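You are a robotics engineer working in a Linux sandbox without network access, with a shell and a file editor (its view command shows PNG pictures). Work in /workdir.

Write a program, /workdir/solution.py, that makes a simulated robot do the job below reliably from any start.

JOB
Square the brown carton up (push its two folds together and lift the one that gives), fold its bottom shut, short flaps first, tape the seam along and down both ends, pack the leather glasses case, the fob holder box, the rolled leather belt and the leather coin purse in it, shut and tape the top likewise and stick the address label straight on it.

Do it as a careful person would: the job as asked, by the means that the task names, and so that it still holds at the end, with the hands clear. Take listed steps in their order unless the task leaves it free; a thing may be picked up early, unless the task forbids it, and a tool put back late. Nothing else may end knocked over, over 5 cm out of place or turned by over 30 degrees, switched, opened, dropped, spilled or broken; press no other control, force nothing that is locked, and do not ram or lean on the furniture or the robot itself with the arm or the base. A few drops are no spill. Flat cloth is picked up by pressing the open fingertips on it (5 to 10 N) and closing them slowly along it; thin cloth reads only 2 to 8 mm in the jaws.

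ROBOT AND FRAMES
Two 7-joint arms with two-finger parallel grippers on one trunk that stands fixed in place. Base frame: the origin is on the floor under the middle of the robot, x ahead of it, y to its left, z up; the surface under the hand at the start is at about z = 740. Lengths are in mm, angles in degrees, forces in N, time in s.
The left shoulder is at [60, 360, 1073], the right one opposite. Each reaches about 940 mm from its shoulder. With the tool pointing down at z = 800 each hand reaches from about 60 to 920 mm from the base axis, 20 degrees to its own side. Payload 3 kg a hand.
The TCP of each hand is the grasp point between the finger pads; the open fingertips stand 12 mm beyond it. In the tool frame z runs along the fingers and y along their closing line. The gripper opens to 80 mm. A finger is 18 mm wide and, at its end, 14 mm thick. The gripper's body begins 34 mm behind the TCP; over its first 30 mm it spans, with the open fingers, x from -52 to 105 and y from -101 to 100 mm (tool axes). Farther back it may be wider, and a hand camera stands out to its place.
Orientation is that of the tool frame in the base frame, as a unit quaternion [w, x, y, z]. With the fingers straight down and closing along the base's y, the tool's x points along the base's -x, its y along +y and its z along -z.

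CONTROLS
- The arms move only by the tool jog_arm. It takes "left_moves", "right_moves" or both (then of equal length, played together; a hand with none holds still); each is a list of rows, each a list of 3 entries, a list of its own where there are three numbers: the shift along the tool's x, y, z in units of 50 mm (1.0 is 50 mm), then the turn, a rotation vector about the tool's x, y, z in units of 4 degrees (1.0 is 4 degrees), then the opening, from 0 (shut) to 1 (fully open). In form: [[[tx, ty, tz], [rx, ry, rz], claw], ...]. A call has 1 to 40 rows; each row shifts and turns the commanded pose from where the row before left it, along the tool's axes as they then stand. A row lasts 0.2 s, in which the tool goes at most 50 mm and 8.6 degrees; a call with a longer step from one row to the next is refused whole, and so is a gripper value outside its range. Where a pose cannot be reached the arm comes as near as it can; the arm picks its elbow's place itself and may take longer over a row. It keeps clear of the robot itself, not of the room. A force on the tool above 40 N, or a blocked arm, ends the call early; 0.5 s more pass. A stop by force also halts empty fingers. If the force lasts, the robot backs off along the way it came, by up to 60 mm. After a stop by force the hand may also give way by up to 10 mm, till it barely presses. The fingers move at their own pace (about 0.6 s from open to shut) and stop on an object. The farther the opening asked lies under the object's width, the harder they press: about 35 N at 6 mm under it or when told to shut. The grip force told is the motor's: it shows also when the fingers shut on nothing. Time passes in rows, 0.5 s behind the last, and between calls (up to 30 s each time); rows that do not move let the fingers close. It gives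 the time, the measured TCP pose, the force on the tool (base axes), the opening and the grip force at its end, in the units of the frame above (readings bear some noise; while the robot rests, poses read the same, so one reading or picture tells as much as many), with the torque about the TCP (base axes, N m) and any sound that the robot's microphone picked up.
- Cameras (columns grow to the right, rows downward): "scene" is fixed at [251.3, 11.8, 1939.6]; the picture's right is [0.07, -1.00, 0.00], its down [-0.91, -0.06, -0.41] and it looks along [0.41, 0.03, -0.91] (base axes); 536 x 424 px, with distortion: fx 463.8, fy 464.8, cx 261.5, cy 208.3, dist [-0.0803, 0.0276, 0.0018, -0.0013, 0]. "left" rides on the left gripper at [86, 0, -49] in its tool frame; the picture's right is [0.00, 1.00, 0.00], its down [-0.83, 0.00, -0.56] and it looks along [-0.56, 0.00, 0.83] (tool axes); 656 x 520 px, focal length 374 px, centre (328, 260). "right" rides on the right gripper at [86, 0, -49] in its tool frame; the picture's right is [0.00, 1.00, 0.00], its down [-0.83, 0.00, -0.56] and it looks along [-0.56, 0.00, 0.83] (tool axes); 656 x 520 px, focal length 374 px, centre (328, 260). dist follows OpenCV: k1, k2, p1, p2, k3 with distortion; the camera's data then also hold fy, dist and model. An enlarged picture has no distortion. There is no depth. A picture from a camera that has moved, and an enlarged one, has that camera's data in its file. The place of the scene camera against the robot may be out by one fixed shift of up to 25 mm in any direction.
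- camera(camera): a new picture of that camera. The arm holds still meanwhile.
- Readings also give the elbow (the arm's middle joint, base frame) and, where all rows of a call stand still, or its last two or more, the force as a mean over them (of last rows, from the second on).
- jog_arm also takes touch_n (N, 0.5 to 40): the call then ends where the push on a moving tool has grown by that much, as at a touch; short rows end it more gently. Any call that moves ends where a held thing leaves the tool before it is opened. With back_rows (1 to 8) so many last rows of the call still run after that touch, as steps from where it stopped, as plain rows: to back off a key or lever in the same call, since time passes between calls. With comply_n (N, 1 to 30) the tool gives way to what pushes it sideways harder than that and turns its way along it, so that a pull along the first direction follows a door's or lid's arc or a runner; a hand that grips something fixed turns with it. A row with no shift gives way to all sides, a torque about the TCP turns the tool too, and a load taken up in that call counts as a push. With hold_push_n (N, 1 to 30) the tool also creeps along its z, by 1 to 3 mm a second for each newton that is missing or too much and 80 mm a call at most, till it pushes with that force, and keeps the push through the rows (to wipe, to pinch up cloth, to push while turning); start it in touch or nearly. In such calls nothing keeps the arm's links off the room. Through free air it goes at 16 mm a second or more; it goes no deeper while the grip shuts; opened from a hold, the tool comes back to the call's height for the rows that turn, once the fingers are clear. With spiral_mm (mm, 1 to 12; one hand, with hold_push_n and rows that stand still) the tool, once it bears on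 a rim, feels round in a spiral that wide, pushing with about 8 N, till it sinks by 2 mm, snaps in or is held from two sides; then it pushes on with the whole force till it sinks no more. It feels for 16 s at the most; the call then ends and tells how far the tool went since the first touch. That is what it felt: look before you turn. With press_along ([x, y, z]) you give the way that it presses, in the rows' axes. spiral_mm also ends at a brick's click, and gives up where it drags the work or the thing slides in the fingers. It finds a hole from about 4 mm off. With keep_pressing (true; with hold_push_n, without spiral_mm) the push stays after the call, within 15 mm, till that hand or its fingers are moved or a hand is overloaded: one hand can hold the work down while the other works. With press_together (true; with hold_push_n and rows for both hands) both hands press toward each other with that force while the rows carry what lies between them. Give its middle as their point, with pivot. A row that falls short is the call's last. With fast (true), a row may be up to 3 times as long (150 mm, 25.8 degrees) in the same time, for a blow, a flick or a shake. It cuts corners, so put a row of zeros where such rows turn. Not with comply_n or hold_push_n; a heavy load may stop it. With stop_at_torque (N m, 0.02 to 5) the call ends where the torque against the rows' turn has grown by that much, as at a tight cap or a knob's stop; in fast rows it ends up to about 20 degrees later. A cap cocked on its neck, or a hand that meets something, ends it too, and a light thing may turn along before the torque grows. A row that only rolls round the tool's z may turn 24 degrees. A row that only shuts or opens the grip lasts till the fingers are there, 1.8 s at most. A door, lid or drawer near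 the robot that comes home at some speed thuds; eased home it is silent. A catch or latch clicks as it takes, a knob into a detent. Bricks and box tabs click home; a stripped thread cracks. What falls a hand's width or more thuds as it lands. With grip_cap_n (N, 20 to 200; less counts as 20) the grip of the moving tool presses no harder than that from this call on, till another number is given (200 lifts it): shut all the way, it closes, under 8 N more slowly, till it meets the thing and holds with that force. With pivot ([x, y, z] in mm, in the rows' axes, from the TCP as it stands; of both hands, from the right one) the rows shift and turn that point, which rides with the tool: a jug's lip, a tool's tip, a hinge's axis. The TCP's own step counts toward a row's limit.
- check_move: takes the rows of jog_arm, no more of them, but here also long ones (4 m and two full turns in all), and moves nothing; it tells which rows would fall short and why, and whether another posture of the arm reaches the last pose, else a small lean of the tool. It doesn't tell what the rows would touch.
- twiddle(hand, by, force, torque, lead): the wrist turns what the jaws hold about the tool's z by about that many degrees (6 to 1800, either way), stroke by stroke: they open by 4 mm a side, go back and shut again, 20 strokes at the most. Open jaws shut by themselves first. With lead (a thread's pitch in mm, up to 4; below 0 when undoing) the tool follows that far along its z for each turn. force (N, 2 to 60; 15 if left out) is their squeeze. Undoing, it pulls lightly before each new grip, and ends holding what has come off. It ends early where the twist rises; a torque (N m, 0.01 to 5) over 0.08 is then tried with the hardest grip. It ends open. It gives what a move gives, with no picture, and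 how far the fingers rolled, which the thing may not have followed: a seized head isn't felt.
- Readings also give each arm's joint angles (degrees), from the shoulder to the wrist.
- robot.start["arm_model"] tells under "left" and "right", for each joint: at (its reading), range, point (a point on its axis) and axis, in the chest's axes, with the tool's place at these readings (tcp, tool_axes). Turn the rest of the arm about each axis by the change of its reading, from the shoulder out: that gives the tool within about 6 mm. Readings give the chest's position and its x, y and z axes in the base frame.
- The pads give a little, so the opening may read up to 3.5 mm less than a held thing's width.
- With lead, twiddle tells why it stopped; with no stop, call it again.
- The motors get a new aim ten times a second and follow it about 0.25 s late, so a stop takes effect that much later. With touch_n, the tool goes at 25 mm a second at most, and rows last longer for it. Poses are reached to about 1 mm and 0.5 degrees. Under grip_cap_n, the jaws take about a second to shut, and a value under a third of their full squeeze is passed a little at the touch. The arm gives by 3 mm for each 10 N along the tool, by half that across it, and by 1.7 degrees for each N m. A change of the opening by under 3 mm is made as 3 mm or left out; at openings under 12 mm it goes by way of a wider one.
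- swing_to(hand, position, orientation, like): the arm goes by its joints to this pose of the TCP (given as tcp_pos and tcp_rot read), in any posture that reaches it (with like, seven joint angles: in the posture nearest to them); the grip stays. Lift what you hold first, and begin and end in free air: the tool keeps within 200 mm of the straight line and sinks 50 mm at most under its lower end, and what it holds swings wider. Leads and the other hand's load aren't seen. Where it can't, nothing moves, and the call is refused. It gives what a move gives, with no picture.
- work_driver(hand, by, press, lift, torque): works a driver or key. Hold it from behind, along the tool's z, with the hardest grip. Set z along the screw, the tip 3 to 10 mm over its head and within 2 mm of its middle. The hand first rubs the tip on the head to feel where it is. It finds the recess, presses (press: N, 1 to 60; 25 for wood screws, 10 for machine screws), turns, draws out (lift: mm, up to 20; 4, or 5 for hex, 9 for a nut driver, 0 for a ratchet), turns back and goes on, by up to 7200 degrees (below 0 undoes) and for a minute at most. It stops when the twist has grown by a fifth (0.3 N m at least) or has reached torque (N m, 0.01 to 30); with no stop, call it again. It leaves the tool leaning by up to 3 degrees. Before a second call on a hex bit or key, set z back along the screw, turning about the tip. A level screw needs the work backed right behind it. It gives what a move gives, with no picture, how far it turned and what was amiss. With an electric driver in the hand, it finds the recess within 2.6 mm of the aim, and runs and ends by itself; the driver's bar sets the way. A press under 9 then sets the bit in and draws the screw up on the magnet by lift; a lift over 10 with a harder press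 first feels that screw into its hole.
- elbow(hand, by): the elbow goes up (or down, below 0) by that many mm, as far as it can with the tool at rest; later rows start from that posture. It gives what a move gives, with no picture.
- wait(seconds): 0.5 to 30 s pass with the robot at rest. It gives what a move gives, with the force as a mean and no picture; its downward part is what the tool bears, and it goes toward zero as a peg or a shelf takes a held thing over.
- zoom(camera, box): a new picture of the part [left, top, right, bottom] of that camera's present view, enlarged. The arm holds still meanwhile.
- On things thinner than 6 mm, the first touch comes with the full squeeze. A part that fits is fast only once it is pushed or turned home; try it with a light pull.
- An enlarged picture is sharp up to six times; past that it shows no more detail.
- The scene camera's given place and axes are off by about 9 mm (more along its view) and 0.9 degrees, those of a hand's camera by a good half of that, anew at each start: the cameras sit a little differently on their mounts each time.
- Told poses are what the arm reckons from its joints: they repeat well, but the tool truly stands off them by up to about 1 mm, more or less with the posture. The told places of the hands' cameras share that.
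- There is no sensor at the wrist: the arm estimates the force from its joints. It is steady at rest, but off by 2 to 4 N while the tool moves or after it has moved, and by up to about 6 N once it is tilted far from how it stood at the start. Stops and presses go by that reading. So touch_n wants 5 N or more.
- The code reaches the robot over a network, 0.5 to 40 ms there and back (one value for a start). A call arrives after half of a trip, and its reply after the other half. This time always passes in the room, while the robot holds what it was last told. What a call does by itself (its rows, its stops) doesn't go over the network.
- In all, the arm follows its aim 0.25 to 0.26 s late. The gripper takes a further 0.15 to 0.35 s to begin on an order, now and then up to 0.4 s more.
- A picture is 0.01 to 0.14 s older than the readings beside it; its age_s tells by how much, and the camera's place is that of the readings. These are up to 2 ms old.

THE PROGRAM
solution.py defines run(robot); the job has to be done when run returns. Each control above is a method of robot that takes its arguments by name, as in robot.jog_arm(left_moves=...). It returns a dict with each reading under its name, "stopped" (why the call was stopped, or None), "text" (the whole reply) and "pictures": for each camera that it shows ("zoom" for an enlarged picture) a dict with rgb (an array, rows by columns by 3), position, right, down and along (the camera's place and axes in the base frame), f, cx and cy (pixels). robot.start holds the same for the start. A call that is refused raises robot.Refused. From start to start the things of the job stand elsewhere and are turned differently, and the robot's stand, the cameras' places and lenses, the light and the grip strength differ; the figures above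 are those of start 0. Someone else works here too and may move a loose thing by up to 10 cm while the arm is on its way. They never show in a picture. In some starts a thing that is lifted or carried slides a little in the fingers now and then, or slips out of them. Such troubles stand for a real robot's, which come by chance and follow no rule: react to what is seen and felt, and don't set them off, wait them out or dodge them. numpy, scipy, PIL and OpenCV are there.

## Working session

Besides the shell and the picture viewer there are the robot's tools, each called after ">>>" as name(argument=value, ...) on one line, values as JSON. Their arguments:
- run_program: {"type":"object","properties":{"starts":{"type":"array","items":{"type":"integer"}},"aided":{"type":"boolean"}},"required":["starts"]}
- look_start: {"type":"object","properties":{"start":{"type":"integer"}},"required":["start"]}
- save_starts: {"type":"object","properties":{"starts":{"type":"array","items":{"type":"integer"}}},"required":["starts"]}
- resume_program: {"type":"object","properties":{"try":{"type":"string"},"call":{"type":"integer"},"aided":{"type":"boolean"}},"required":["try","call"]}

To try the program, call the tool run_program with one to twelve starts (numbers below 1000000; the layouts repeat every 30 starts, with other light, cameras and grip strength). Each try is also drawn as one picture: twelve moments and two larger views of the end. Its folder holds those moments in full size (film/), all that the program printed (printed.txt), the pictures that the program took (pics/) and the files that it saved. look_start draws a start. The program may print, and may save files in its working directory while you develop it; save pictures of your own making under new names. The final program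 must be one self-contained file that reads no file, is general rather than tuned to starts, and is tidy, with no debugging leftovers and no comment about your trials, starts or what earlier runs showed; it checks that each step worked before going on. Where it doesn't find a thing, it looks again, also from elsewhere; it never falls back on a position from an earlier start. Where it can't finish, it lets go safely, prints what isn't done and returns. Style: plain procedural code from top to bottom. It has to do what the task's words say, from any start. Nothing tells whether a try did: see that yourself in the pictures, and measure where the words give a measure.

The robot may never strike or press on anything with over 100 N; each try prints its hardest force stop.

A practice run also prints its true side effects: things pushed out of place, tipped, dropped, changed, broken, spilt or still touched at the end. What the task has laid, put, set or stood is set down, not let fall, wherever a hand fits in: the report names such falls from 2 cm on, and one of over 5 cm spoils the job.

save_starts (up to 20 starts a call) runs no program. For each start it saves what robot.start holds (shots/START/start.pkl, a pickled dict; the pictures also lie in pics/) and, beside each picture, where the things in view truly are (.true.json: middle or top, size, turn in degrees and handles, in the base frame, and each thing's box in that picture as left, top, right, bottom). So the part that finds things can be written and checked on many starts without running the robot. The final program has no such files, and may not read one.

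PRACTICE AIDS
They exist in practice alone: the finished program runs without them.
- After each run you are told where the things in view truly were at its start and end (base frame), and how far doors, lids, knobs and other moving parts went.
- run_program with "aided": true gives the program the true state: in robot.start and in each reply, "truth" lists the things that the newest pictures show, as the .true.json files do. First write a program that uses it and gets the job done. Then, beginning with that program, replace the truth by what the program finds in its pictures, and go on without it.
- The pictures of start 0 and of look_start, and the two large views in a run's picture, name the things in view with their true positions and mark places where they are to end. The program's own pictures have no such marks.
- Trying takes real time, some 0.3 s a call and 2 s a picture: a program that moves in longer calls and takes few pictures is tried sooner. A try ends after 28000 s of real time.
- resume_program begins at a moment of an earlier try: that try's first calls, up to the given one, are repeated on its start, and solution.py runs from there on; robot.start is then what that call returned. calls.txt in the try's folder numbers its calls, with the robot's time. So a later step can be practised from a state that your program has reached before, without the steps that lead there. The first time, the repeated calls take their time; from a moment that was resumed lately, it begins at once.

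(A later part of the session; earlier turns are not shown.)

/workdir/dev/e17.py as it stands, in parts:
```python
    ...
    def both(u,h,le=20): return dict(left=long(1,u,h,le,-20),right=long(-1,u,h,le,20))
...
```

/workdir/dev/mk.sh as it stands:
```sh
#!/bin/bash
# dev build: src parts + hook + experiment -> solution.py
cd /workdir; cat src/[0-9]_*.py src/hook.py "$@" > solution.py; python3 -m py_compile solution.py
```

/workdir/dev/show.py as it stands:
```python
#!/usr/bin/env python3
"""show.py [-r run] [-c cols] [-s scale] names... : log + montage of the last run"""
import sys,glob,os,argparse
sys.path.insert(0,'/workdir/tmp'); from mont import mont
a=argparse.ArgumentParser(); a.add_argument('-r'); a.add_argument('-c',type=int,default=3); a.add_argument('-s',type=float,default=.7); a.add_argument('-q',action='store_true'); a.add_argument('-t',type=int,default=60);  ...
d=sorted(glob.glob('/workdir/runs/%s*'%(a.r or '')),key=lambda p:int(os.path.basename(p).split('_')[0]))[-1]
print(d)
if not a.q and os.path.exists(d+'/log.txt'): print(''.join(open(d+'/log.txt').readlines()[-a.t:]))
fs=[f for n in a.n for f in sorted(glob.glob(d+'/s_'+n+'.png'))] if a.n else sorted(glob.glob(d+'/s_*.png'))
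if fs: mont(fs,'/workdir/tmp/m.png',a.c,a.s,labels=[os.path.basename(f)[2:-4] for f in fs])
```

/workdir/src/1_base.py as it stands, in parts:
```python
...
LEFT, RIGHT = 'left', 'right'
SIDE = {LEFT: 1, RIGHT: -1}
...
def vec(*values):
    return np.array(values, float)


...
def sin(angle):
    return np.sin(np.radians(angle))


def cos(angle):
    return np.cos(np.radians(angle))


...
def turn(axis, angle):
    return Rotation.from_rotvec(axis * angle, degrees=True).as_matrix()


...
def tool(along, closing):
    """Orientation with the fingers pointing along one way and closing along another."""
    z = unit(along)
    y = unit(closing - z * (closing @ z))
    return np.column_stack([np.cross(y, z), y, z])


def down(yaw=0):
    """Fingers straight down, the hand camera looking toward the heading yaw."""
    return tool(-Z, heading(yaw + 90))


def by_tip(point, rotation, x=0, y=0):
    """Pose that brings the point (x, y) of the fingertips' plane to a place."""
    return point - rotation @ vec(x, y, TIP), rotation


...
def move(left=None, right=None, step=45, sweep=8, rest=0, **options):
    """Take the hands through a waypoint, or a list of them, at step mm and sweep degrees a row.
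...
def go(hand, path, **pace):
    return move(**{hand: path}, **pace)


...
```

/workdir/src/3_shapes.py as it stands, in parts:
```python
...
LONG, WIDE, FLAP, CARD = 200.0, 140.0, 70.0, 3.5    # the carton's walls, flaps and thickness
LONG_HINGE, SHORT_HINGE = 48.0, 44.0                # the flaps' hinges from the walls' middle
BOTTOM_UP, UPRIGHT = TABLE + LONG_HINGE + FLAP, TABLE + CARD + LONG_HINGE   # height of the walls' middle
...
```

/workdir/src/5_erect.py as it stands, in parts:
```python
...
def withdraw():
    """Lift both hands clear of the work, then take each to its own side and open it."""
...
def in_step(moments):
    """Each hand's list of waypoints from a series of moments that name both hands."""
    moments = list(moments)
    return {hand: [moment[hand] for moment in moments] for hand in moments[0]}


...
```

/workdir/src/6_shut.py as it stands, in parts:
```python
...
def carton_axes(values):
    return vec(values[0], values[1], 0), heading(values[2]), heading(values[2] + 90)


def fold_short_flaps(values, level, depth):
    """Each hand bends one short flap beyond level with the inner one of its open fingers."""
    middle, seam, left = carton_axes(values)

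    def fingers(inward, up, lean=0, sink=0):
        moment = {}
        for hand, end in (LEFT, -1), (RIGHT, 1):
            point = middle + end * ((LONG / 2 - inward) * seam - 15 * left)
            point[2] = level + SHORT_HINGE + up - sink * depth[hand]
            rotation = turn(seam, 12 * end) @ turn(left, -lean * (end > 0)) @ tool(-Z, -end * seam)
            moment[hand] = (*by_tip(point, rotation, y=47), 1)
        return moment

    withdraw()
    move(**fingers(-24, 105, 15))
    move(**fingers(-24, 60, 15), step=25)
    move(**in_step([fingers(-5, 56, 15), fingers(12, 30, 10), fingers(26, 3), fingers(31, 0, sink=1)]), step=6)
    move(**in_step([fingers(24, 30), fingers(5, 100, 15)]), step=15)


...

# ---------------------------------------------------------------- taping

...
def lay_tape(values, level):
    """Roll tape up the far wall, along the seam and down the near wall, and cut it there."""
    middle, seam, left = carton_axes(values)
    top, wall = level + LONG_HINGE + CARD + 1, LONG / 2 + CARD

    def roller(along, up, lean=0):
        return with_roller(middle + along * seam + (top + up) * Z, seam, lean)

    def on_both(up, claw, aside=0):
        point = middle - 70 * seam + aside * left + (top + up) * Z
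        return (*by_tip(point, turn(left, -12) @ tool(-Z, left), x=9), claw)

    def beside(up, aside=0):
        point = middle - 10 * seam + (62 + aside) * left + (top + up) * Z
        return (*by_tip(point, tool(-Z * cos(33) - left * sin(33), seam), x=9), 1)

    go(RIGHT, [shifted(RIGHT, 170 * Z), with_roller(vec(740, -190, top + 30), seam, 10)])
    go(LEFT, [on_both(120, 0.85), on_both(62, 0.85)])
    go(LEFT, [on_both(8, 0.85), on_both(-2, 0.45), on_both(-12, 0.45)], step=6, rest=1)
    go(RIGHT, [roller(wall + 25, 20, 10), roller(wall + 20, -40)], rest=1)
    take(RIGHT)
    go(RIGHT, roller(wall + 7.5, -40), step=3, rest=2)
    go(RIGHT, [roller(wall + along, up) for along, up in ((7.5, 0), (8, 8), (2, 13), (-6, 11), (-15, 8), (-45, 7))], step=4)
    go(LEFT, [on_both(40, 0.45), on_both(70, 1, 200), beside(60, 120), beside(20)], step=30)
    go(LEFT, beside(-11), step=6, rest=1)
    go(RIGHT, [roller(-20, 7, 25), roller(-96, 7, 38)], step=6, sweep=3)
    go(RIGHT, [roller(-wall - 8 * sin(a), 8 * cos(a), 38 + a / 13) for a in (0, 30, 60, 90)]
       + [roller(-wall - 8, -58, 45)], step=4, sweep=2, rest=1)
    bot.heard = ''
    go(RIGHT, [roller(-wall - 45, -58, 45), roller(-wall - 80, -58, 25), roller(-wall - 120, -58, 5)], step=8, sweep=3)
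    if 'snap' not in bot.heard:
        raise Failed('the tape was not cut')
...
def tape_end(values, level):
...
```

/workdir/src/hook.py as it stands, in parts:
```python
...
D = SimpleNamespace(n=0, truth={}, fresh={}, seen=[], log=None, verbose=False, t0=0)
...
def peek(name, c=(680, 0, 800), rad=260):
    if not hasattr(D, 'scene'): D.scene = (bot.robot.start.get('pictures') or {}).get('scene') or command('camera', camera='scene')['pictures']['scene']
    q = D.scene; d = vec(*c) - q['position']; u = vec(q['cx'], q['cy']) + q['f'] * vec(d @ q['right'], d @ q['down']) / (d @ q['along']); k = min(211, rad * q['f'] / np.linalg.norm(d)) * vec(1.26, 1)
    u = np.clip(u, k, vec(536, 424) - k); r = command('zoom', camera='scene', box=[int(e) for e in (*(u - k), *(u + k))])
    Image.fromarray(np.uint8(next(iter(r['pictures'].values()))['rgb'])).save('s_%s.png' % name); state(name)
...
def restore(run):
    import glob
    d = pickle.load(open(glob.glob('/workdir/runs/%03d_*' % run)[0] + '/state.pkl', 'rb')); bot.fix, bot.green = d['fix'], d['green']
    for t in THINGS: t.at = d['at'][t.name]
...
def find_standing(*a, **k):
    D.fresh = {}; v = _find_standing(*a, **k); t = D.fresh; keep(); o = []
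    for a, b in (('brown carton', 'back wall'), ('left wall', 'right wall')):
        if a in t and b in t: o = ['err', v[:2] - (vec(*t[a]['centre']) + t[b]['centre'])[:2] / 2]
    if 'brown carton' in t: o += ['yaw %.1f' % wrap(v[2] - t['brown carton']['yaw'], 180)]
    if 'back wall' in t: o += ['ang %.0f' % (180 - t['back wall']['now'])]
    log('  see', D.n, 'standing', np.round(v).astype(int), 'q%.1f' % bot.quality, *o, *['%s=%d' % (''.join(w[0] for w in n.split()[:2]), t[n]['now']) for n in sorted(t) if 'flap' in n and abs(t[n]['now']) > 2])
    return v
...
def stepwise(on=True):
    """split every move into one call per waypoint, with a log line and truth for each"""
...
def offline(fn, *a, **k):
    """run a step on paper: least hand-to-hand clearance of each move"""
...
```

```bash
cd /workdir; python3 dev/show.py -t 170 -s .8| cut -c1-130 | grep -v "withdraw\|pick_item\|_flaps:9"
```

```text
/workdir/runs/073_start4
1 main:1239 l (604 61 1116) e(-0 0 0) F(0 0 -1) o80 
  see 10 standing [651 -35   1  90  -1   1  -3   0] q1.6 err [ 0.7 -0.8] yaw -0.2 ang 90 bb=90 bt=-3 fb=90 ft=-3 lb=89
12 fold_short_flaps:760 l (480 -20 951) e(0 -0 -1) F(-1 -1 2) o80 
12 fold_short_flaps:760 r (817 -53 963) e(0 -0 -1) F(0 1 -1) o80 
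13 fold_short_flaps:761 l (480 -20 907) e(0 0 -0) F(0 1 -1) o80 
13 fold_short_flaps:761 r (817 -53 919) e(-0 -0 0) F(-1 2 -0) o80 
14 fold_short_flaps:762 l (536 -19 841) e(1 0 4) F(-2 1 10) o79 
14 fold_short_flaps:762 r (768 -51 849) e(1 -0 4) F(5 0 5) o79 
15 fold_short_flaps:763 l (509 -20 946) e(0 0 -1) F(0 -1 -1) o80 
15 fold_short_flaps:763 r (789 -54 958) e(1 -0 -1) F(-1 2 1) o80 
  see 20 standing [648 -35   1  90  -4  58  -3  53] q1.7 err [-0.2 -0.4] yaw -0.3 ang 90 bb=90 bt=-3 fb=90 ft=-3 lb=89 lt=53 rt=44
22 fold_long_flaps:795 l (659 -10 971) e(0 -1 -1) F(1 0 -2) o80 
22 fold_long_flaps:795 r (692 -148 972) e(0 -0 -0) F(2 0 2) o0 
23 fold_long_flaps:796 l (658 -8 911) e(-0 0 0) F(3 -1 -0) o80 
23 fold_long_flaps:796 r (691 -125 930) e(0 -0 0) F(2 1 1) o0 
24 fold_long_flaps:797 l (648 -9 847) e(0 -1 4) F(-3 0 7) o80 
25 fold_long_flaps:798 r (691 -67 903) e(1 -1 1) F(3 -1 3) o0 
26 fold_long_flaps:799 l (646 76 972) e(0 0 0) F(1 -1 -0) o0 
27 fold_long_flaps:800 r (691 -40 855) e(1 -1 4) F(0 -3 9) o0 
28 fold_long_flaps:801 r (690 -90 939) e(0 -0 -0) F(0 0 1) o0 
29 fold_long_flaps:802 r (649 -137 826) e(-0 0 0) F(1 1 1) o80 
30 fold_long_flaps:803 r (649 -123 826) e(0 -0 0) F(0 -0 1) o80 
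31 fold_long_flaps:804 l (647 53 930) e(0 -0 0) F(2 0 -0) o0 
32 fold_long_flaps:805 l (649 -30 855) e(1 2 5) F(0 5 8) o0 
33 fold_long_flaps:806 l (647 27 958) e(0 0 0) F(-0 0 -0) o0 
34 fold_long_flaps:807 r (650 -153 846) e(1 -0 1) F(1 2 2) o80 
  see 39 standing [659 -35  -1  90  32  90  32  87] q1.7 err [-0.6 -0.7] yaw 0.1 ang 90 bb=90 bt=29 fb=90 ft=30 lb=89 lt=84 rt=84
  ## 41 shut @661,38,790 y-1.0 t90 bbf=90 btf=29 bw=90 fbf=90 ftf=30 ltf=84 rtf=84
45 pick_gun:840 r (633 -275 886) e(-0 0 -0) F(0 1 0) o56 
  see 46 tape gun [ 726.9 -253.1    2.3] q1.7 err [-0.1  0.9 -0.7]
47 pick_gun:842 r (669 -273 814) e(0 0 0) F(-0 -0 -2) o56 
48 pick_gun:843 r (689 -273 769) e(-0 0 0) F(0 1 1) o56 
49 pick_gun:844 r (689 -273 769) e(-1 -0 0) F(1 -1 2) o22 
51 pick_gun:849 r (689 -273 819) e(-0 -1 -0) F(0 0 -4) o22 
53 lay_tape:878 r (742 -190 1057) e(1 -0 -0) F(2 2 -3) o22 
54 lay_tape:879 l (597 -34 920) e(1 -0 0) F(1 -0 1) o68 
  ! 55 ['stopped in row 6 (left hand): the force on the tool passed its limit at 49 N (the readings are from after the stop); the 
  FAIL lay_tape:880 [ 20  28  18 108 -25  36  54] [598.4 -34.9 914. ] F [1.2 2.2 4.3]
FAILED stopped in row 6 (left hand): the force on the tool passed its limit at 49 N (the readings are from after the stop); the co
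  ## 56 fail @661,38,790 y-1.0 t90 bbf=90 btf=29 bw=90 ftf=30 ltf=84 rtf=84
real s 124 robot s 679 calls 56
```

```bash
cd /workdir
python3 - <<'E'
s=open('src/6_shut.py').read()
a=s.index('def fold_short_flaps'); b=s.index('# ---------------------------------------------------------------- taping')
s=s[:a]+'''def fold_short_flaps(values, level):
    """Each hand bends one short flap beyond level with one finger; then the left hand takes over both."""
    middle, seam, left = carton_axes(values)
    depth = {LEFT: 11, RIGHT: 2} if level == UPRIGHT else {LEFT: 13, RIGHT: 13}     # the contents are in the way

    def fingers(inward, up, lean=0, sink=0):
        moment = {}
        for hand, end in (LEFT, -1), (RIGHT, 1):
            point = middle + end * ((LONG / 2 - inward) * seam - 15 * left)
            point[2] = level + SHORT_HINGE + up - sink * depth[hand]
            rotation = turn(seam, 12 * end) @ turn(left, -lean * (end > 0)) @ tool(-Z, -end * seam)
            moment[hand] = (*by_tip(point, rotation, y=47), 1)
        return moment

    withdraw()
    move(**fingers(-24, 105, 15))
    move(**fingers(-24, 60, 15), step=25)
    move(**in_step([fingers(-5, 56, 15), fingers(12, 30, 10), fingers(26, 3), fingers(31, 0, sink=1)]), step=6, rest=1)
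    move(left=fingers(24, 30)[LEFT], right=fingers(31, -2)[RIGHT], step=10)
    go(LEFT, [fingers(15, 75)[LEFT], on_short_flaps(values, level, -16, 75), on_short_flaps(values, level, -16, 48)], step=25)
    go(LEFT, [on_short_flaps(values, level, along, up) for along, up in ((-8, 32), (-2, 14), (0, -2 - depth[RIGHT] * 0.7))],
       step=5, rest=1)
    go(RIGHT, [fingers(28, 30)[RIGHT], fingers(10, 105, 10)[RIGHT]], step=20)


def on_short_flaps(values, level, along, up, aside=24):
    """Pose of the left hand with an open finger over each short flap."""
    middle, seam, left = carton_axes(values)
    point = middle + aside * left + along * seam + (level + SHORT_HINGE + up) * Z
    return (*by_tip(point, turn(seam, -14) @ tool(-Z, seam)), 1)


def on_flap_edge(hand, values, level, fold, depth):
    """Pose of a hand whose shut fingertips bear on the free edge of the long flap on its side."""
    middle, seam, left = carton_axes(values)
    side = SIDE[hand]
    point = middle + side * (WIDE / 2 + CARD / 2 * cos(fold) - FLAP * sin(fold)) * left
    point += 42 * seam * (hand == RIGHT)
    point[2] = level + LONG_HINGE + FLAP * cos(fold) + np.interp(fold, [0, 60, 90], [0, CARD, CARD + 5])
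    rotation = tool(-Z * cos(28) - side * left * sin(28), side * seam)
    return (*by_tip(point + depth * rotation[:, 2], rotation, x=-2), 0)


def fold_long_flaps(values, level):
    """Bring the right long flap over the short ones, which the left hand holds till then; then the left one.

    The long flaps are pressed on their edges, so that the push also holds the carton to the table."""
    middle, seam, left = carton_axes(values)

    def backing(gap, up):
        point = middle - (WIDE / 2 + CARD + gap) * left + (level + LONG_HINGE + up) * Z
        return (*by_tip(point, tool(-Z * cos(28) + left * sin(28), -seam), x=-9), 1)

    def stroke(hand, folds, press=3):
        return [on_flap_edge(hand, values, level, fold, press) for fold in folds]

    go(RIGHT, stroke(RIGHT, [values[4]], -50) + stroke(RIGHT, [values[4]], -12), step=25)
    go(RIGHT, stroke(RIGHT, np.linspace(values[4], 41, 6)), step=4)
    go(LEFT, [on_short_flaps(values, level, 0, up, aside) for up, aside in ((18, 30), (45, 46), (100, 54))]
       + stroke(LEFT, [values[6]], -60), step=20)
    go(RIGHT, stroke(RIGHT, [50, 60, 70, 80, 90]) + stroke(RIGHT, [90], 8), step=4, rest=1)
    go(RIGHT, stroke(RIGHT, [75, 60, 45, 30], -2) + stroke(RIGHT, [25], -35), step=10)
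    go(RIGHT, [backing(25, 80), backing(15, -20)], step=25)
    go(RIGHT, backing(0, -20), step=8)
    go(LEFT, stroke(LEFT, [values[6]], -12), step=20)
    go(LEFT, stroke(LEFT, np.linspace(values[6], 90, 10)) + stroke(LEFT, [90], 8), step=4, rest=1)
    go(LEFT, stroke(LEFT, [75, 60, 45, 30], -2) + stroke(LEFT, [25], -60), step=10)
    go(RIGHT, backing(30, 0), step=15)


def shut_end(values, level):
    """Fold the upper flaps, short ones first. Gives the carton's values afterwards."""
    fold_short_flaps(values, level)
    fold_long_flaps(values, level)
    return find_standing(level, vec(*values[:4], 40, 87, 40, 87))


'''+s[b:]
s=s.replace('''    go(LEFT, [on_both(120, 0.85), on_both(62, 0.85)])
    go(LEFT, [on_both(8, 0.85), on_both(-2, 0.45), on_both(-12, 0.45)], step=6, rest=1)
''','''    go(LEFT, [on_both(120, 1), on_both(FLAP * cos(rest) + 8, 1)])
    go(LEFT, [closing(fold) for fold in np.linspace(rest, 85, 12)] + [on_both(-11, 0.2)], step=4, rest=1)
''')
s=s.replace('''    def beside(up, aside=0):''','''    def closing(fold):
        """The fingers follow the flaps' edges inward as they press them down."""
        half = np.clip(edge(fold) - max(edge(rest) - 40, -5), 8, 40)
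        return on_both((FLAP - max(0, half - edge(fold)) / sin(fold)) * cos(fold) - CARD * (1 - sin(fold)) - 3, half / 40)

    def edge(fold):
        return WIDE / 2 + CARD * cos(fold) - FLAP * sin(fold)

    def beside(up, aside=0):''')
s=s.replace('''    top, wall = level + LONG_HINGE + CARD + 1, LONG / 2 + CARD
''','''    top, wall = level + LONG_HINGE + CARD + 1, LONG / 2 + CARD
    rest = np.clip(min(values[4], values[6]) - 3, 15, 75)
''')
s=s.replace("go(LEFT, [on_both(40, 0.45), on_both(70, 1, 200)","go(LEFT, [on_both(40, 0.2), on_both(70, 1, 200)")
open('src/6_shut.py','w').write(s)
E
cat > tmp/p1.py <<'E'
exec(open('/workdir/dev/paper.py').read())
v=vec(650,-35,0,90,-3,0,-3,0)
offline(lambda:(fold_short_flaps(v,UPRIGHT),fold_long_flaps(v,UPRIGHT)))
E
python3 tmp/p1.py
cat > dev/x3.py <<'E'
def main():
    restore(72)
    v=vec(651,-35,1,90,-1,1,-3,0)
    stepwise(2)
    fold_short_flaps(v,UPRIGHT); stepwise(0); D.verbose=True; fold_long_flaps(v,UPRIGHT)
    v=find_standing(UPRIGHT, vec(*v[:4], 40, 87, 40, 87))
    v=tape_end(v,UPRIGHT); peek('taped')
E
dev/mk.sh dev/x3.py
```

```text
fold_short_flaps:25 gap 30 L.slab R.slab at 4.00
fold_short_flaps:26 gap 31 L.slab R.slab at 0.25
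fold_short_flaps:27 gap 17 L.slab R.box at 3.00
fold_short_flaps:28 gap 0 L.slab R.box at 2.50
fold_short_flaps:30 gap 0 L.box R.slab at 0.25
fold_long_flaps:65 gap 13 L.box R.f1 at 6.00
fold_long_flaps:66 gap 14 L.box R.f1 at 0.25
```

```bash
cd /workdir; ls; ls src dev tmp | head -150; wc -l src/*.py
```

```text
__pycache__
dev
pics
runs
shots
solution.py
src
start0
tmp
dev:
b.sh
e1.py
e10.py
e11.py
e12.py
e13.py
e14.py
e15.py
e16.py
e17.py
e18.py
e19.py
e2.py
e3.py
e4.py
e4b.py
e5.py
e6.py
e7.py
e8.py
e9.py
e9b.py
geo.py
kin.py
lib.py
mk.sh
off.py
paper.py
show.py
tp.py
x1.py
x2.py
x3.py
x4.py

src:
1_base.py
2_cameras.py
3_shapes.py
4_vision.py
5_erect.py
6_shut.py
7_pack.py
hook.py

tmp:
c1.py
c2.py
c3.py
g1.py
g69.png
g73.png
g75.png
g80.png
k1.py
k2.py
k3.py
k4.py
k5.py
k6.py
m.png
m1.png
m2.png
mont.py
ov.py
p1.py
p2.py
p3.py
v1.py
v2.py
v3.py
v4.py
v5.py
  186 src/1_base.py
  102 src/2_cameras.py
   97 src/3_shapes.py
  115 src/4_vision.py
  238 src/5_erect.py
  181 src/6_shut.py
  170 src/7_pack.py
  159 src/hook.py
 1248 total
```

```bash
cd /workdir; cat src/1_base.py src/2_cameras.py
```

```text
"""Erects a flat carton, packs it, tapes it shut and labels it.

Lengths are in mm and angles in degrees, all in the base frame. A pose is a pair
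(position, rotation matrix); a waypoint may add the gripper's opening as a third entry.
"""
from itertools import combinations
from types import SimpleNamespace

import cv2
import numpy as np
from scipy.optimize import least_squares, minimize
from scipy.spatial.transform import Rotation

LEFT, RIGHT = 'left', 'right'
SIDE = {LEFT: 1, RIGHT: -1}
X, Y, Z = np.eye(3)
TABLE = 740.0
TIP = 12.0                  # fingertips beyond the TCP

bot = SimpleNamespace(robot=None, reading=None, aim={}, claw={}, fix={}, green={}, heard='')


class Failed(Exception):
    """A step did not work."""


# ---------------------------------------------------------------- geometry

def vec(*values):
    return np.array(values, float)


def unit(v):
    return v / np.linalg.norm(v, axis=-1, keepdims=True)


def sin(angle):
    return np.sin(np.radians(angle))


def cos(angle):
    return np.cos(np.radians(angle))


def wrap(angle, period=360):
    return (angle + period / 2) % period - period / 2


def heading(angle):
    return vec(cos(angle), sin(angle), 0)


def bearing(v):
    return np.degrees(np.arctan2(v[1], v[0]))


def turn(axis, angle):
    return Rotation.from_rotvec(axis * angle, degrees=True).as_matrix()


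def turn_between(a, b):
    """Rotation vector from orientation a to b, in a's axes."""
    return Rotation.from_matrix(a.T @ b).as_rotvec(degrees=True)


def tool(along, closing):
    """Orientation with the fingers pointing along one way and closing along another."""
    z = unit(along)
    y = unit(closing - z * (closing @ z))
    return np.column_stack([np.cross(y, z), y, z])


def down(yaw=0):
    """Fingers straight down, the hand camera looking toward the heading yaw."""
    return tool(-Z, heading(yaw + 90))


def by_tip(point, rotation, x=0, y=0):
    """Pose that brings the point (x, y) of the fingertips' plane to a place."""
    return point - rotation @ vec(x, y, TIP), rotation


# ---------------------------------------------------------------- motion

def command(name, **arguments):
    try:
        reply = getattr(bot.robot, name)(**arguments)
    except bot.robot.Refused as refusal:
        raise Failed(f'{name} was refused: {refusal}')
    if 'left_tcp_pos' in reply:
        bot.reading = reply
    bot.heard += ''.join(line for line in reply['text'].splitlines() if 'heard' in line)
    return reply


def pose(hand):
    w, x, y, z = bot.reading[hand + '_tcp_rot']
    return vec(*bot.reading[hand + '_tcp_pos']), Rotation.from_quat([x, y, z, w]).as_matrix()


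def force(hand):
    return vec(*bot.reading[hand + '_wrist_force'])


def opening(hand):
    return bot.reading[hand + '_opening']


def plan_rows(paths, step, sweep):
    """Rows that take each hand through its waypoints in step, and where each hand ends."""
    now = {hand: (*bot.aim[hand], bot.claw[hand]) for hand in paths}
    rows = {hand: [] for hand in paths}
    for k in range(max(map(len, paths.values()))):
        legs = {}
        for hand, path in paths.items():
            place, rotation, claw = now[hand]
            goal = path[min(k, len(path) - 1)]
            now[hand] = goal[0], goal[1], goal[2] if len(goal) > 2 else claw
            legs[hand] = goal[0] - place, rotation, turn_between(rotation, goal[1])
        count = int(np.ceil(max(max(np.linalg.norm(way) / step, np.linalg.norm(spin) / sweep, 0.5)
                                for way, _, spin in legs.values())))
        for hand, (way, rotation, spin) in legs.items():
            for i in range(count):
                axes = rotation @ turn(spin, i / count)
                rows[hand].append([list(axes.T @ way / count / 50), list(spin / count / 4),
                                   float(now[hand][2])])
    return rows, now


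def move(left=None, right=None, step=45, sweep=8, rest=0, **options):
    """Take the hands through a waypoint, or a list of them, at step mm and sweep degrees a row.

    Gives False where a touch that was asked for (touch_n) ended the way early."""
    paths = {hand: path if isinstance(path, list) else [path]
             for hand, path in ((LEFT, left), (RIGHT, right)) if path is not None}
    rows, ends = plan_rows(paths, step, sweep)
    for hand in paths:
        rows[hand] += [[[0, 0, 0], [0, 0, 0], float(ends[hand][2])]] * rest
        bot.claw[hand] = ends[hand][2]
    for first in range(0, max(map(len, rows.values())), 40):
        reply = command('jog_arm', **{hand + '_moves': rows[hand][first:first + 40] for hand in paths}, **options)
        if reply['stopped'] or 'out of reach' in reply['text']:
            for hand in paths:
                bot.aim[hand] = pose(hand)
            if 'as much as was asked' in (reply['stopped'] or ''):
                return False
            raise Failed(reply['stopped'] or 'a pose was out of reach')
    for hand in paths:
        bot.aim[hand] = ends[hand][:2]
    return True


def go(hand, path, **pace):
    return move(**{hand: path}, **pace)


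def shifted(hand, way):
    return bot.aim[hand][0] + way, bot.aim[hand][1]


def back_off(hand, way):
    """Leave a touch, and take up the hand's aim from where it then rests."""
    go(hand, shifted(hand, way), step=15, rest=1)
    bot.aim[hand] = pose(hand)


def grip(hand, claw, **options):
    go(hand, (*bot.aim[hand], claw), rest=2, **options)


def swing(hand, goal, joints):
    """Go through free air to a pose, in the arm posture nearest to the given joint angles."""
    x, y, z, w = Rotation.from_matrix(goal[1]).as_quat().tolist()
    reply = command('swing_to', hand=hand, position=goal[0].tolist(), orientation=[w, x, y, z],
                    like=[float(angle) for angle in joints])
    bot.aim[hand] = pose(hand) if reply['stopped'] else goal[:2]
    if reply['stopped']:
        raise Failed(reply['stopped'])


def ready(hand, yaw=0, place=(480, 420, 1050)):
    """Swing a hand to its own side, fingers down, in the plain elbow-up posture."""
    place = vec(*place) * vec(1, SIDE[hand], 1)
    swing(hand, (place, down(yaw)), [0, -10, 0, 135, 0, 55, SIDE[hand] * yaw])


# ---------------------------------------------------------------- cameras

def corrected(picture, fix):
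    """The picture with its camera's place and axes set right by a shift and a turn in its mount."""
    mount = picture.mount
    return SimpleNamespace(**{**vars(picture), 'place': picture.told_place + mount @ fix[:3],
                              'axes': turn(mount @ fix[3:], 1) @ picture.told_axes})


def take(hand):
    """A picture of a hand's camera; it knows which of its parts the hands hide."""
    data = command('camera', camera=hand)['pictures'][hand]
    picture = SimpleNamespace(
        camera=hand, rgb=np.asarray(data['rgb'], np.uint8), f=data['f'], centre=vec(data['cx'], data['cy']),
        told_place=vec(*data['position']), mount=pose(hand)[1],
        told_axes=np.column_stack([unit(vec(*data[axis])) for axis in ('right', 'down', 'along')]),
        hands=[solid for other in SIDE for solid in hand_shape(other)[3 if other == hand else 0:]])
    return corrected(picture, bot.fix[hand])


def look_pose(target, yaw, distance, lean=0):
    """Pose from which a hand camera, facing the heading yaw, has a point well clear of the fingers."""
    rotation = turn(heading(yaw - 90), lean) @ down(yaw)
    return target - rotation @ (vec(86, 0, -49) + distance * vec(-0.46, 0, 0.89)), rotation


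def project(picture, points):
    seen = (points - picture.place) @ picture.axes
    return picture.centre + picture.f * seen[..., :2] / np.maximum(seen[..., 2:], 1)


def rays(picture, pixels):
    flat = (pixels - picture.centre) / picture.f
    return unit(np.concatenate([flat, np.ones_like(flat[..., :1])], -1) @ picture.axes.T)


def features(picture):
    grey = cv2.cvtColor(picture.rgb, cv2.COLOR_RGB2GRAY)
    grey = cv2.normalize(cv2.GaussianBlur(grey, (0, 0), 0.7), None, 0, 255, cv2.NORM_MINMAX)
    points, marks = cv2.SIFT_create(1500, contrastThreshold=0.015, enable_precise_upscale=True
                                    ).detectAndCompute(grey, None)
    return np.array([point.pt for point in points]), marks


def ray_gaps(a, b, pixels_a, pixels_b):
    """How far the rays of matched pixels miss each other (in pixels), and where they come closest."""
    u, v, base = rays(a, pixels_a), rays(b, pixels_b), b.place - a.place
    normal = np.cross(u, v)
    size = np.linalg.norm(normal, axis=1) + 1e-9
    range_a = np.sum(np.cross(base, v) * normal, 1) / size ** 2
    range_b = np.sum(np.cross(base, u) * normal, 1) / size ** 2
    gaps = normal @ base / size / np.hypot(range_a / a.f, range_b / b.f)
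    return gaps, a.place + u * range_a[:, None]


def fit_cameras(pictures):
    """Find the hand cameras' mounting errors, so that the rays of features seen twice meet."""
    found, pairs = [features(picture) for picture in pictures], []
    for i, j in combinations(range(len(pictures)), 2):
        if np.linalg.norm(pictures[i].place - pictures[j].place) < 60:
            continue
        matches = [best for best, second in cv2.BFMatcher().knnMatch(found[i][1], found[j][1], k=2)
                   if best.distance < 0.75 * second.distance]
        if len(matches) < 5:
            continue
        a, b = found[i][0][[m.queryIdx for m in matches]], found[j][0][[m.trainIdx for m in matches]]
        gaps, points = ray_gaps(pictures[i], pictures[j], a, b)
        keep = (abs(gaps) < 35) & (abs(points - vec(800, 0, 850)) < vec(400, 650, 220)).all(1)
        if keep.sum() >= 5:
            pairs.append((i, j, a[keep], b[keep]))
    spread = np.repeat([5, 0.5, 5, 0.5], 3)

    def misses(fixes):
        fix = dict(zip(SIDE, fixes.reshape(2, 6)))
        views = [corrected(picture, fix[picture.camera]) for picture in pictures]
        return np.concatenate([ray_gaps(views[i], views[j], a, b)[0] for i, j, a, b in pairs]
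                              + [0.5 * fixes / spread])

    fixes = np.zeros(12)
    for scale in (10, 3, 1):
        fixes = least_squares(misses, fixes, loss='cauchy', f_scale=scale, x_scale=spread, max_nfev=25).x
    bot.fix = dict(zip(SIDE, fixes.reshape(2, 6)))
    return np.sum(abs(misses(fixes)) < 1)


def calibrate_cameras():
    """Look at the table's things from several sides with each hand."""
    pictures = []
    for hand, side in SIDE.items():
        ready(hand)
    for hand, side in SIDE.items():
        for x, y, z, yaw, lean in ((660, 370, 980, 0, 0), (700, 370, 1000, 0, -25), (720, 420, 980, -75, 0),
                                   (720, 120, 1000, -20, 10), (700, 60, 1020, 10, -15), (720, 260, 980, 65, 0)):
            rotation = turn(heading(side * yaw - 90), lean) @ down(side * yaw)
            go(hand, (vec(x, side * y, z), rotation), rest=1)
            pictures.append(take(hand))
        ready(hand)
    if fit_cameras(pictures) < 100:
        raise Failed('the cameras could not be matched to each other')
    return [corrected(picture, bot.fix[picture.camera]) for picture in pictures]
```

```bash
cd /workdir; cat src/3_shapes.py src/4_vision.py
```

```text
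# ---------------------------------------------------------------- shapes
# A shape is a list of convex solids, each given by its corners.

LONG, WIDE, FLAP, CARD = 200.0, 140.0, 70.0, 3.5    # the carton's walls, flaps and thickness
LONG_HINGE, SHORT_HINGE = 48.0, 44.0                # the flaps' hinges from the walls' middle
BOTTOM_UP, UPRIGHT = TABLE + LONG_HINGE + FLAP, TABLE + CARD + LONG_HINGE   # height of the walls' middle
CORNERS = np.array([[i, j, k] for i in (-1, 1) for j in (-1, 1) for k in (0, 1)], float)


def block(length, width, low, high, x=0, y=0):
    return CORNERS * vec(length / 2, width / 2, high - low) + vec(x, y, low)


def drum(radius, low, high, x=0, y=0):
    return np.array([heading(angle) * radius + vec(x, y, z) for angle in range(0, 360, 20) for z in (low, high)])


def placed(shape, x, y, yaw):
    rotation = turn(Z, yaw).T
    return [solid @ rotation + vec(x, y, 0) for solid in shape]


def tube(angle, upper, lower):
    """The carton about its middle, axis up and long walls along x, its walls meeting at an angle.

    upper and lower are each end's flaps (right, far, left, near), in degrees folded inward."""
    across = heading(angle)
    sides = [(-across * WIDE / 2, X, LONG), (X * LONG / 2, across, WIDE),
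             (across * WIDE / 2, -X, LONG), (-X * LONG / 2, -across, WIDE)]
    shape = []
    for k, (middle, along, size) in enumerate(sides):
        out, hinge = vec(along[1], -along[0], 0), SHORT_HINGE if k % 2 else LONG_HINGE
        shape.append(middle - hinge * Z + CORNERS @ [along * size / 2, out * CARD / 2, 2 * hinge * Z]
                     + out * CARD / 2)
        for way, fold in (Z, upper[k]), (-Z, lower[k]):
            reach, face = way * cos(fold) - out * sin(fold), out * cos(fold) + way * sin(fold)
            shape.append(middle + way * hinge + face * CARD / 2
                         + CORNERS @ [along * (size / 2 - 2), face * CARD / 2, reach * FLAP])
    return shape


def standing(level, x, y, yaw, angle, *flaps):
    """The carton on end: bottom up on its open top flaps, or upright on its shut bottom."""
    shape = tube(angle, flaps, [0 if level == BOTTOM_UP else 90] * 4)
    return placed([solid + level * Z for solid in shape], x, y, yaw)


def lying(x, y, yaw, angle):
    """The carton on the long wall with its middle at (x, y), axis toward yaw, opened to the right."""
    axes = np.array([-Y, Z, -X])
    middle = heading(angle) * WIDE / 2 @ axes + (TABLE + CARD) * Z
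    return placed([solid @ axes + middle for solid in tube(angle, [0] * 4, [0] * 4)], x, y, yaw)


def rounded(length, width, height, radius):
    bulges = [radius * (heading(a) * cos(b) + Z * sin(b)) for a in (0, 45, 90) for b in (0, 45, 90)]
    halves = [vec(length, width, height) / 2 - radius + bulge for bulge in bulges]
    return [np.vstack([block(2 * x, 2 * y, height / 2 - z, height / 2 + z) for x, y, z in halves])]


BOARD_TOP = TABLE + 6
LABEL_TOP = TABLE + 75
HUB = vec(35.3, 9.1, 29)        # the gun's hub and roller, from its middle
ROLLER = vec(142, -51, 0)
GUN_LEVEL = TABLE + 29


def thing(name, colour, shape, level, top, size=None, period=180):
    return SimpleNamespace(name=name, colour=colour, shape=shape, level=level, top=top, size=size,
                           period=period, at=None)


BOARD = thing('order board', 'not green', [block(290, 200, 0, 6)], TABLE, 6)
HANDLE = np.vstack([block(130, 22.3, -9, 9, -87.3, -17.3), block(124, 14.3, -14, 14, -87.3, -17.3)])
GUN = thing('tape gun', 'red', [drum(36.7, 28, 29, *HUB[:2]), HANDLE], GUN_LEVEL, 22, period=360)
LABEL = thing('address label', 'white', [block(114, 76, 0, 0)], LABEL_TOP, 0)
CASE = thing('glasses case', 'red', rounded(146, 53, 29, 14), BOARD_TOP, 24, (145, 52, 30))
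FOB_BOX = thing('fob holder box', 'blue', [block(84, 51, 0, 24), block(88, 55, 24, 34)], BOARD_TOP, 26, (88, 55, 34))
BELT = thing('belt', 'dark brown', [drum(27.5, 23, 28)], BOARD_TOP, 27, (58, 58, 28), period=10)
PURSE = thing('coin purse', 'tan', rounded(78, 55, 22, 10), BOARD_TOP, 16, (78, 54, 22))


def shape_at(item, x, y, yaw):
    return placed([solid + item.level * Z for solid in item.shape], x, y, yaw)


def hand_shape(hand):
    """A hand with its fingers and wrist, a little oversize, where it is now."""
    place, rotation = pose(hand)
    half = opening(hand) / 2
    parts = [block(70, 215, -110, -30), block(50, 40, -90, -40, 88), drum(55, -260, -100)]
    for side in 1, -1:
        parts += [np.vstack([block(24, 20, 0, 15, 0, side * (half + 7)),
                             block(28, 32, -34, -15, 0, side * (half + 15))])]
    return [solid @ rotation.T + place for solid in parts]


# ---------------------------------------------------------------- finding things

def cover(picture, shape):
    """The pixels that a shape covers."""
    mask = np.zeros(picture.rgb.shape[:2], np.uint8)
    for solid in shape:
        pixels = np.clip(project(picture, solid), -4000, 4000)
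        cv2.fillConvexPoly(mask, cv2.convexHull(np.int32(pixels * 16)), 1, shift=4)
    return mask


def tints(picture):
    """Each pixel's redness, blueness and lightness (log ratios) against the green table's."""
    logs = np.log(cv2.GaussianBlur(picture.rgb.astype(np.float32), (0, 0), 1.0) + 4)
    red, blue, light = logs[..., 0] - logs[..., 1], logs[..., 2] - logs[..., 1], logs[..., 1]
    green = (red + blue < -0.2) & (red < 0.02) & (blue < 0) & (light > 3.6)
    if green.mean() > 0.1 or picture.camera not in bot.green:
        bot.green[picture.camera] = [np.median(layer[green]) for layer in (red, blue, light)]
    return [layer - table for layer, table in zip((red, blue, light), bot.green[picture.camera])]


def evidence(picture, colour, hidden=()):
    """How much each pixel speaks for (up to 1) or against (down to -1) a colour; 0 where it is hidden."""
    red, blue, light = tints(picture)
    if colour == 'brown':
        grey = np.clip((red - 0.08) / 0.06, 0, 1)
        score = np.clip((red - blue - 0.31) / 0.12, 0.6 * grey - 1, 1)
        score[(red > 0.8) | (red + blue < -0.15)] = -0.4
    elif colour == 'not green':
        score = (np.maximum(red, blue) - 0.17) / 0.08
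    elif colour == 'red':
        score = np.minimum(red - 0.7, red + blue - 0.45) / 0.12
    elif colour == 'blue':
        score = np.minimum(blue - red - 0.05, blue - 0.15) / 0.1
    elif colour == 'dark brown':
        score = np.minimum(np.minimum(red + blue - 0.34, 0.75 - red), red - blue + 0.1) / 0.06
    elif colour == 'white':
        score = np.minimum(light - 0.1, 2 * (0.35 - red + blue)) / 0.15
    else:
        tan = cv2.GaussianBlur(red + 0.35 * blue, (0, 0), 1.5)
        wood = (red - blue > 0.35) & (red < 0.6) & (cover(picture, shape_at(BOARD, *BOARD.at)) > 0)
        tan -= np.median(tan[wood]) if wood.sum() > 500 else 0.26
        score = np.minimum(np.minimum(tan - 0.032, 0.13 - tan) / 0.02, (light + 0.25) / 0.1)
    return np.float32(np.clip(score, -1, 1) * (1 - cover(picture, [*picture.hands, *hidden])))


def agreement(views, shape):
    """The evidence inside a shape's outlines, less that just outside them; near 2 for a perfect match."""
    inside, outside = [], []
    for picture, score in views:
        mask = cover(picture, shape)
        reach = int(max(6, 5 * picture.f / max(80, np.linalg.norm(shape[0].mean(0) - picture.place))))
        rim = cv2.dilate(mask, np.ones((2 * reach + 1,) * 2)) - mask
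        core = cv2.erode(mask, np.ones((2 * reach + 1,) * 2))
        inside.append(score[(mask > core) & (score != 0)])
        outside.append(score[(rim > 0) & (score != 0)])
    inside, outside = np.concatenate(inside), np.concatenate(outside)
    return inside.mean() - outside.mean() if min(len(inside), len(outside)) > 200 else 0.0


def mismatch(views, shape):
    """The evidence against a shape, summed over the pixels that it covers."""
    masks = [cover(picture, shape) for picture, _ in views]
    return -sum(cv2.mean(score, mask)[0] * cv2.countNonZero(mask) for (_, score), mask in zip(views, masks))


def refine(views, model, values, steps):
    """Adjust the values that have a step, till the model's shape covers the most evidence."""
    values, steps = vec(*values), vec(*steps)
    free = np.eye(len(values))[steps > 0] * steps

    def cost(change):
        return mismatch(views, model(*(values + change @ free)))

    best = np.zeros(len(free))
    for size in 1, -0.4, 0.15:
        simplex = best + np.vstack([0 * best, size * np.eye(len(best))])
        best = minimize(cost, best, method='Nelder-Mead', options={
            'initial_simplex': simplex, 'xatol': 0.02, 'fatol': 1e9, 'maxfev': 80 * len(best)}).x
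    return values + best @ free


def search(views, model, level, yaws, region):
    """The place and yaw in a region (x from, to, y from, to) at which a model's plan fits best."""
    cell, reach = 3.0, 75
    xs, ys = (np.arange(low, high + cell, cell) for low, high in (region[:2], region[2:]))
    grid = np.stack(np.meshgrid(xs[0] + cell * np.arange(-reach, len(xs) + reach),
                                ys[0] + cell * np.arange(-reach, len(ys) + reach), [level]), -1)[:, :, 0]
    plan = sum(cv2.remap(cv2.blur(score, (3, 3)), np.float32(project(picture, grid)), None, cv2.INTER_LINEAR)
               for picture, score in views)
    best = -np.inf, None
    for yaw in yaws:
        mask = np.zeros((2 * reach + 1,) * 2, np.uint8)
        for solid in model(0, 0, yaw):
            cv2.fillConvexPoly(mask, cv2.convexHull(np.int32(np.round(solid[:, :2] / cell) + reach)), 1)
        rim = cv2.dilate(mask, np.ones((7, 7))) - mask
        scores = cv2.matchTemplate(plan, np.float32(mask / mask.sum() - 0.6 * rim / rim.sum()), cv2.TM_CCORR)
        _, top, _, (i, j) = cv2.minMaxLoc(scores)
        if top > best[0]:
            best = top, (xs[i], ys[j], yaw)
    return best[1]


def locate(item, pictures, region, hidden=()):
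    """A thing's place and yaw from pictures, and how well its shape agrees with them."""
    views = [(picture, evidence(picture, item.colour, hidden)) for picture in pictures]

    def model(x, y, yaw):
        return shape_at(item, x, y, yaw)

    rough = search(views, model, item.level + item.top, range(-90, item.period - 90, 10), region)
    x, y, yaw = refine(views, model, rough, (5, 5, 5 * (item.period > 10)))
    return vec(x, y, wrap(yaw, item.period)), agreement(views, model(x, y, yaw))
```

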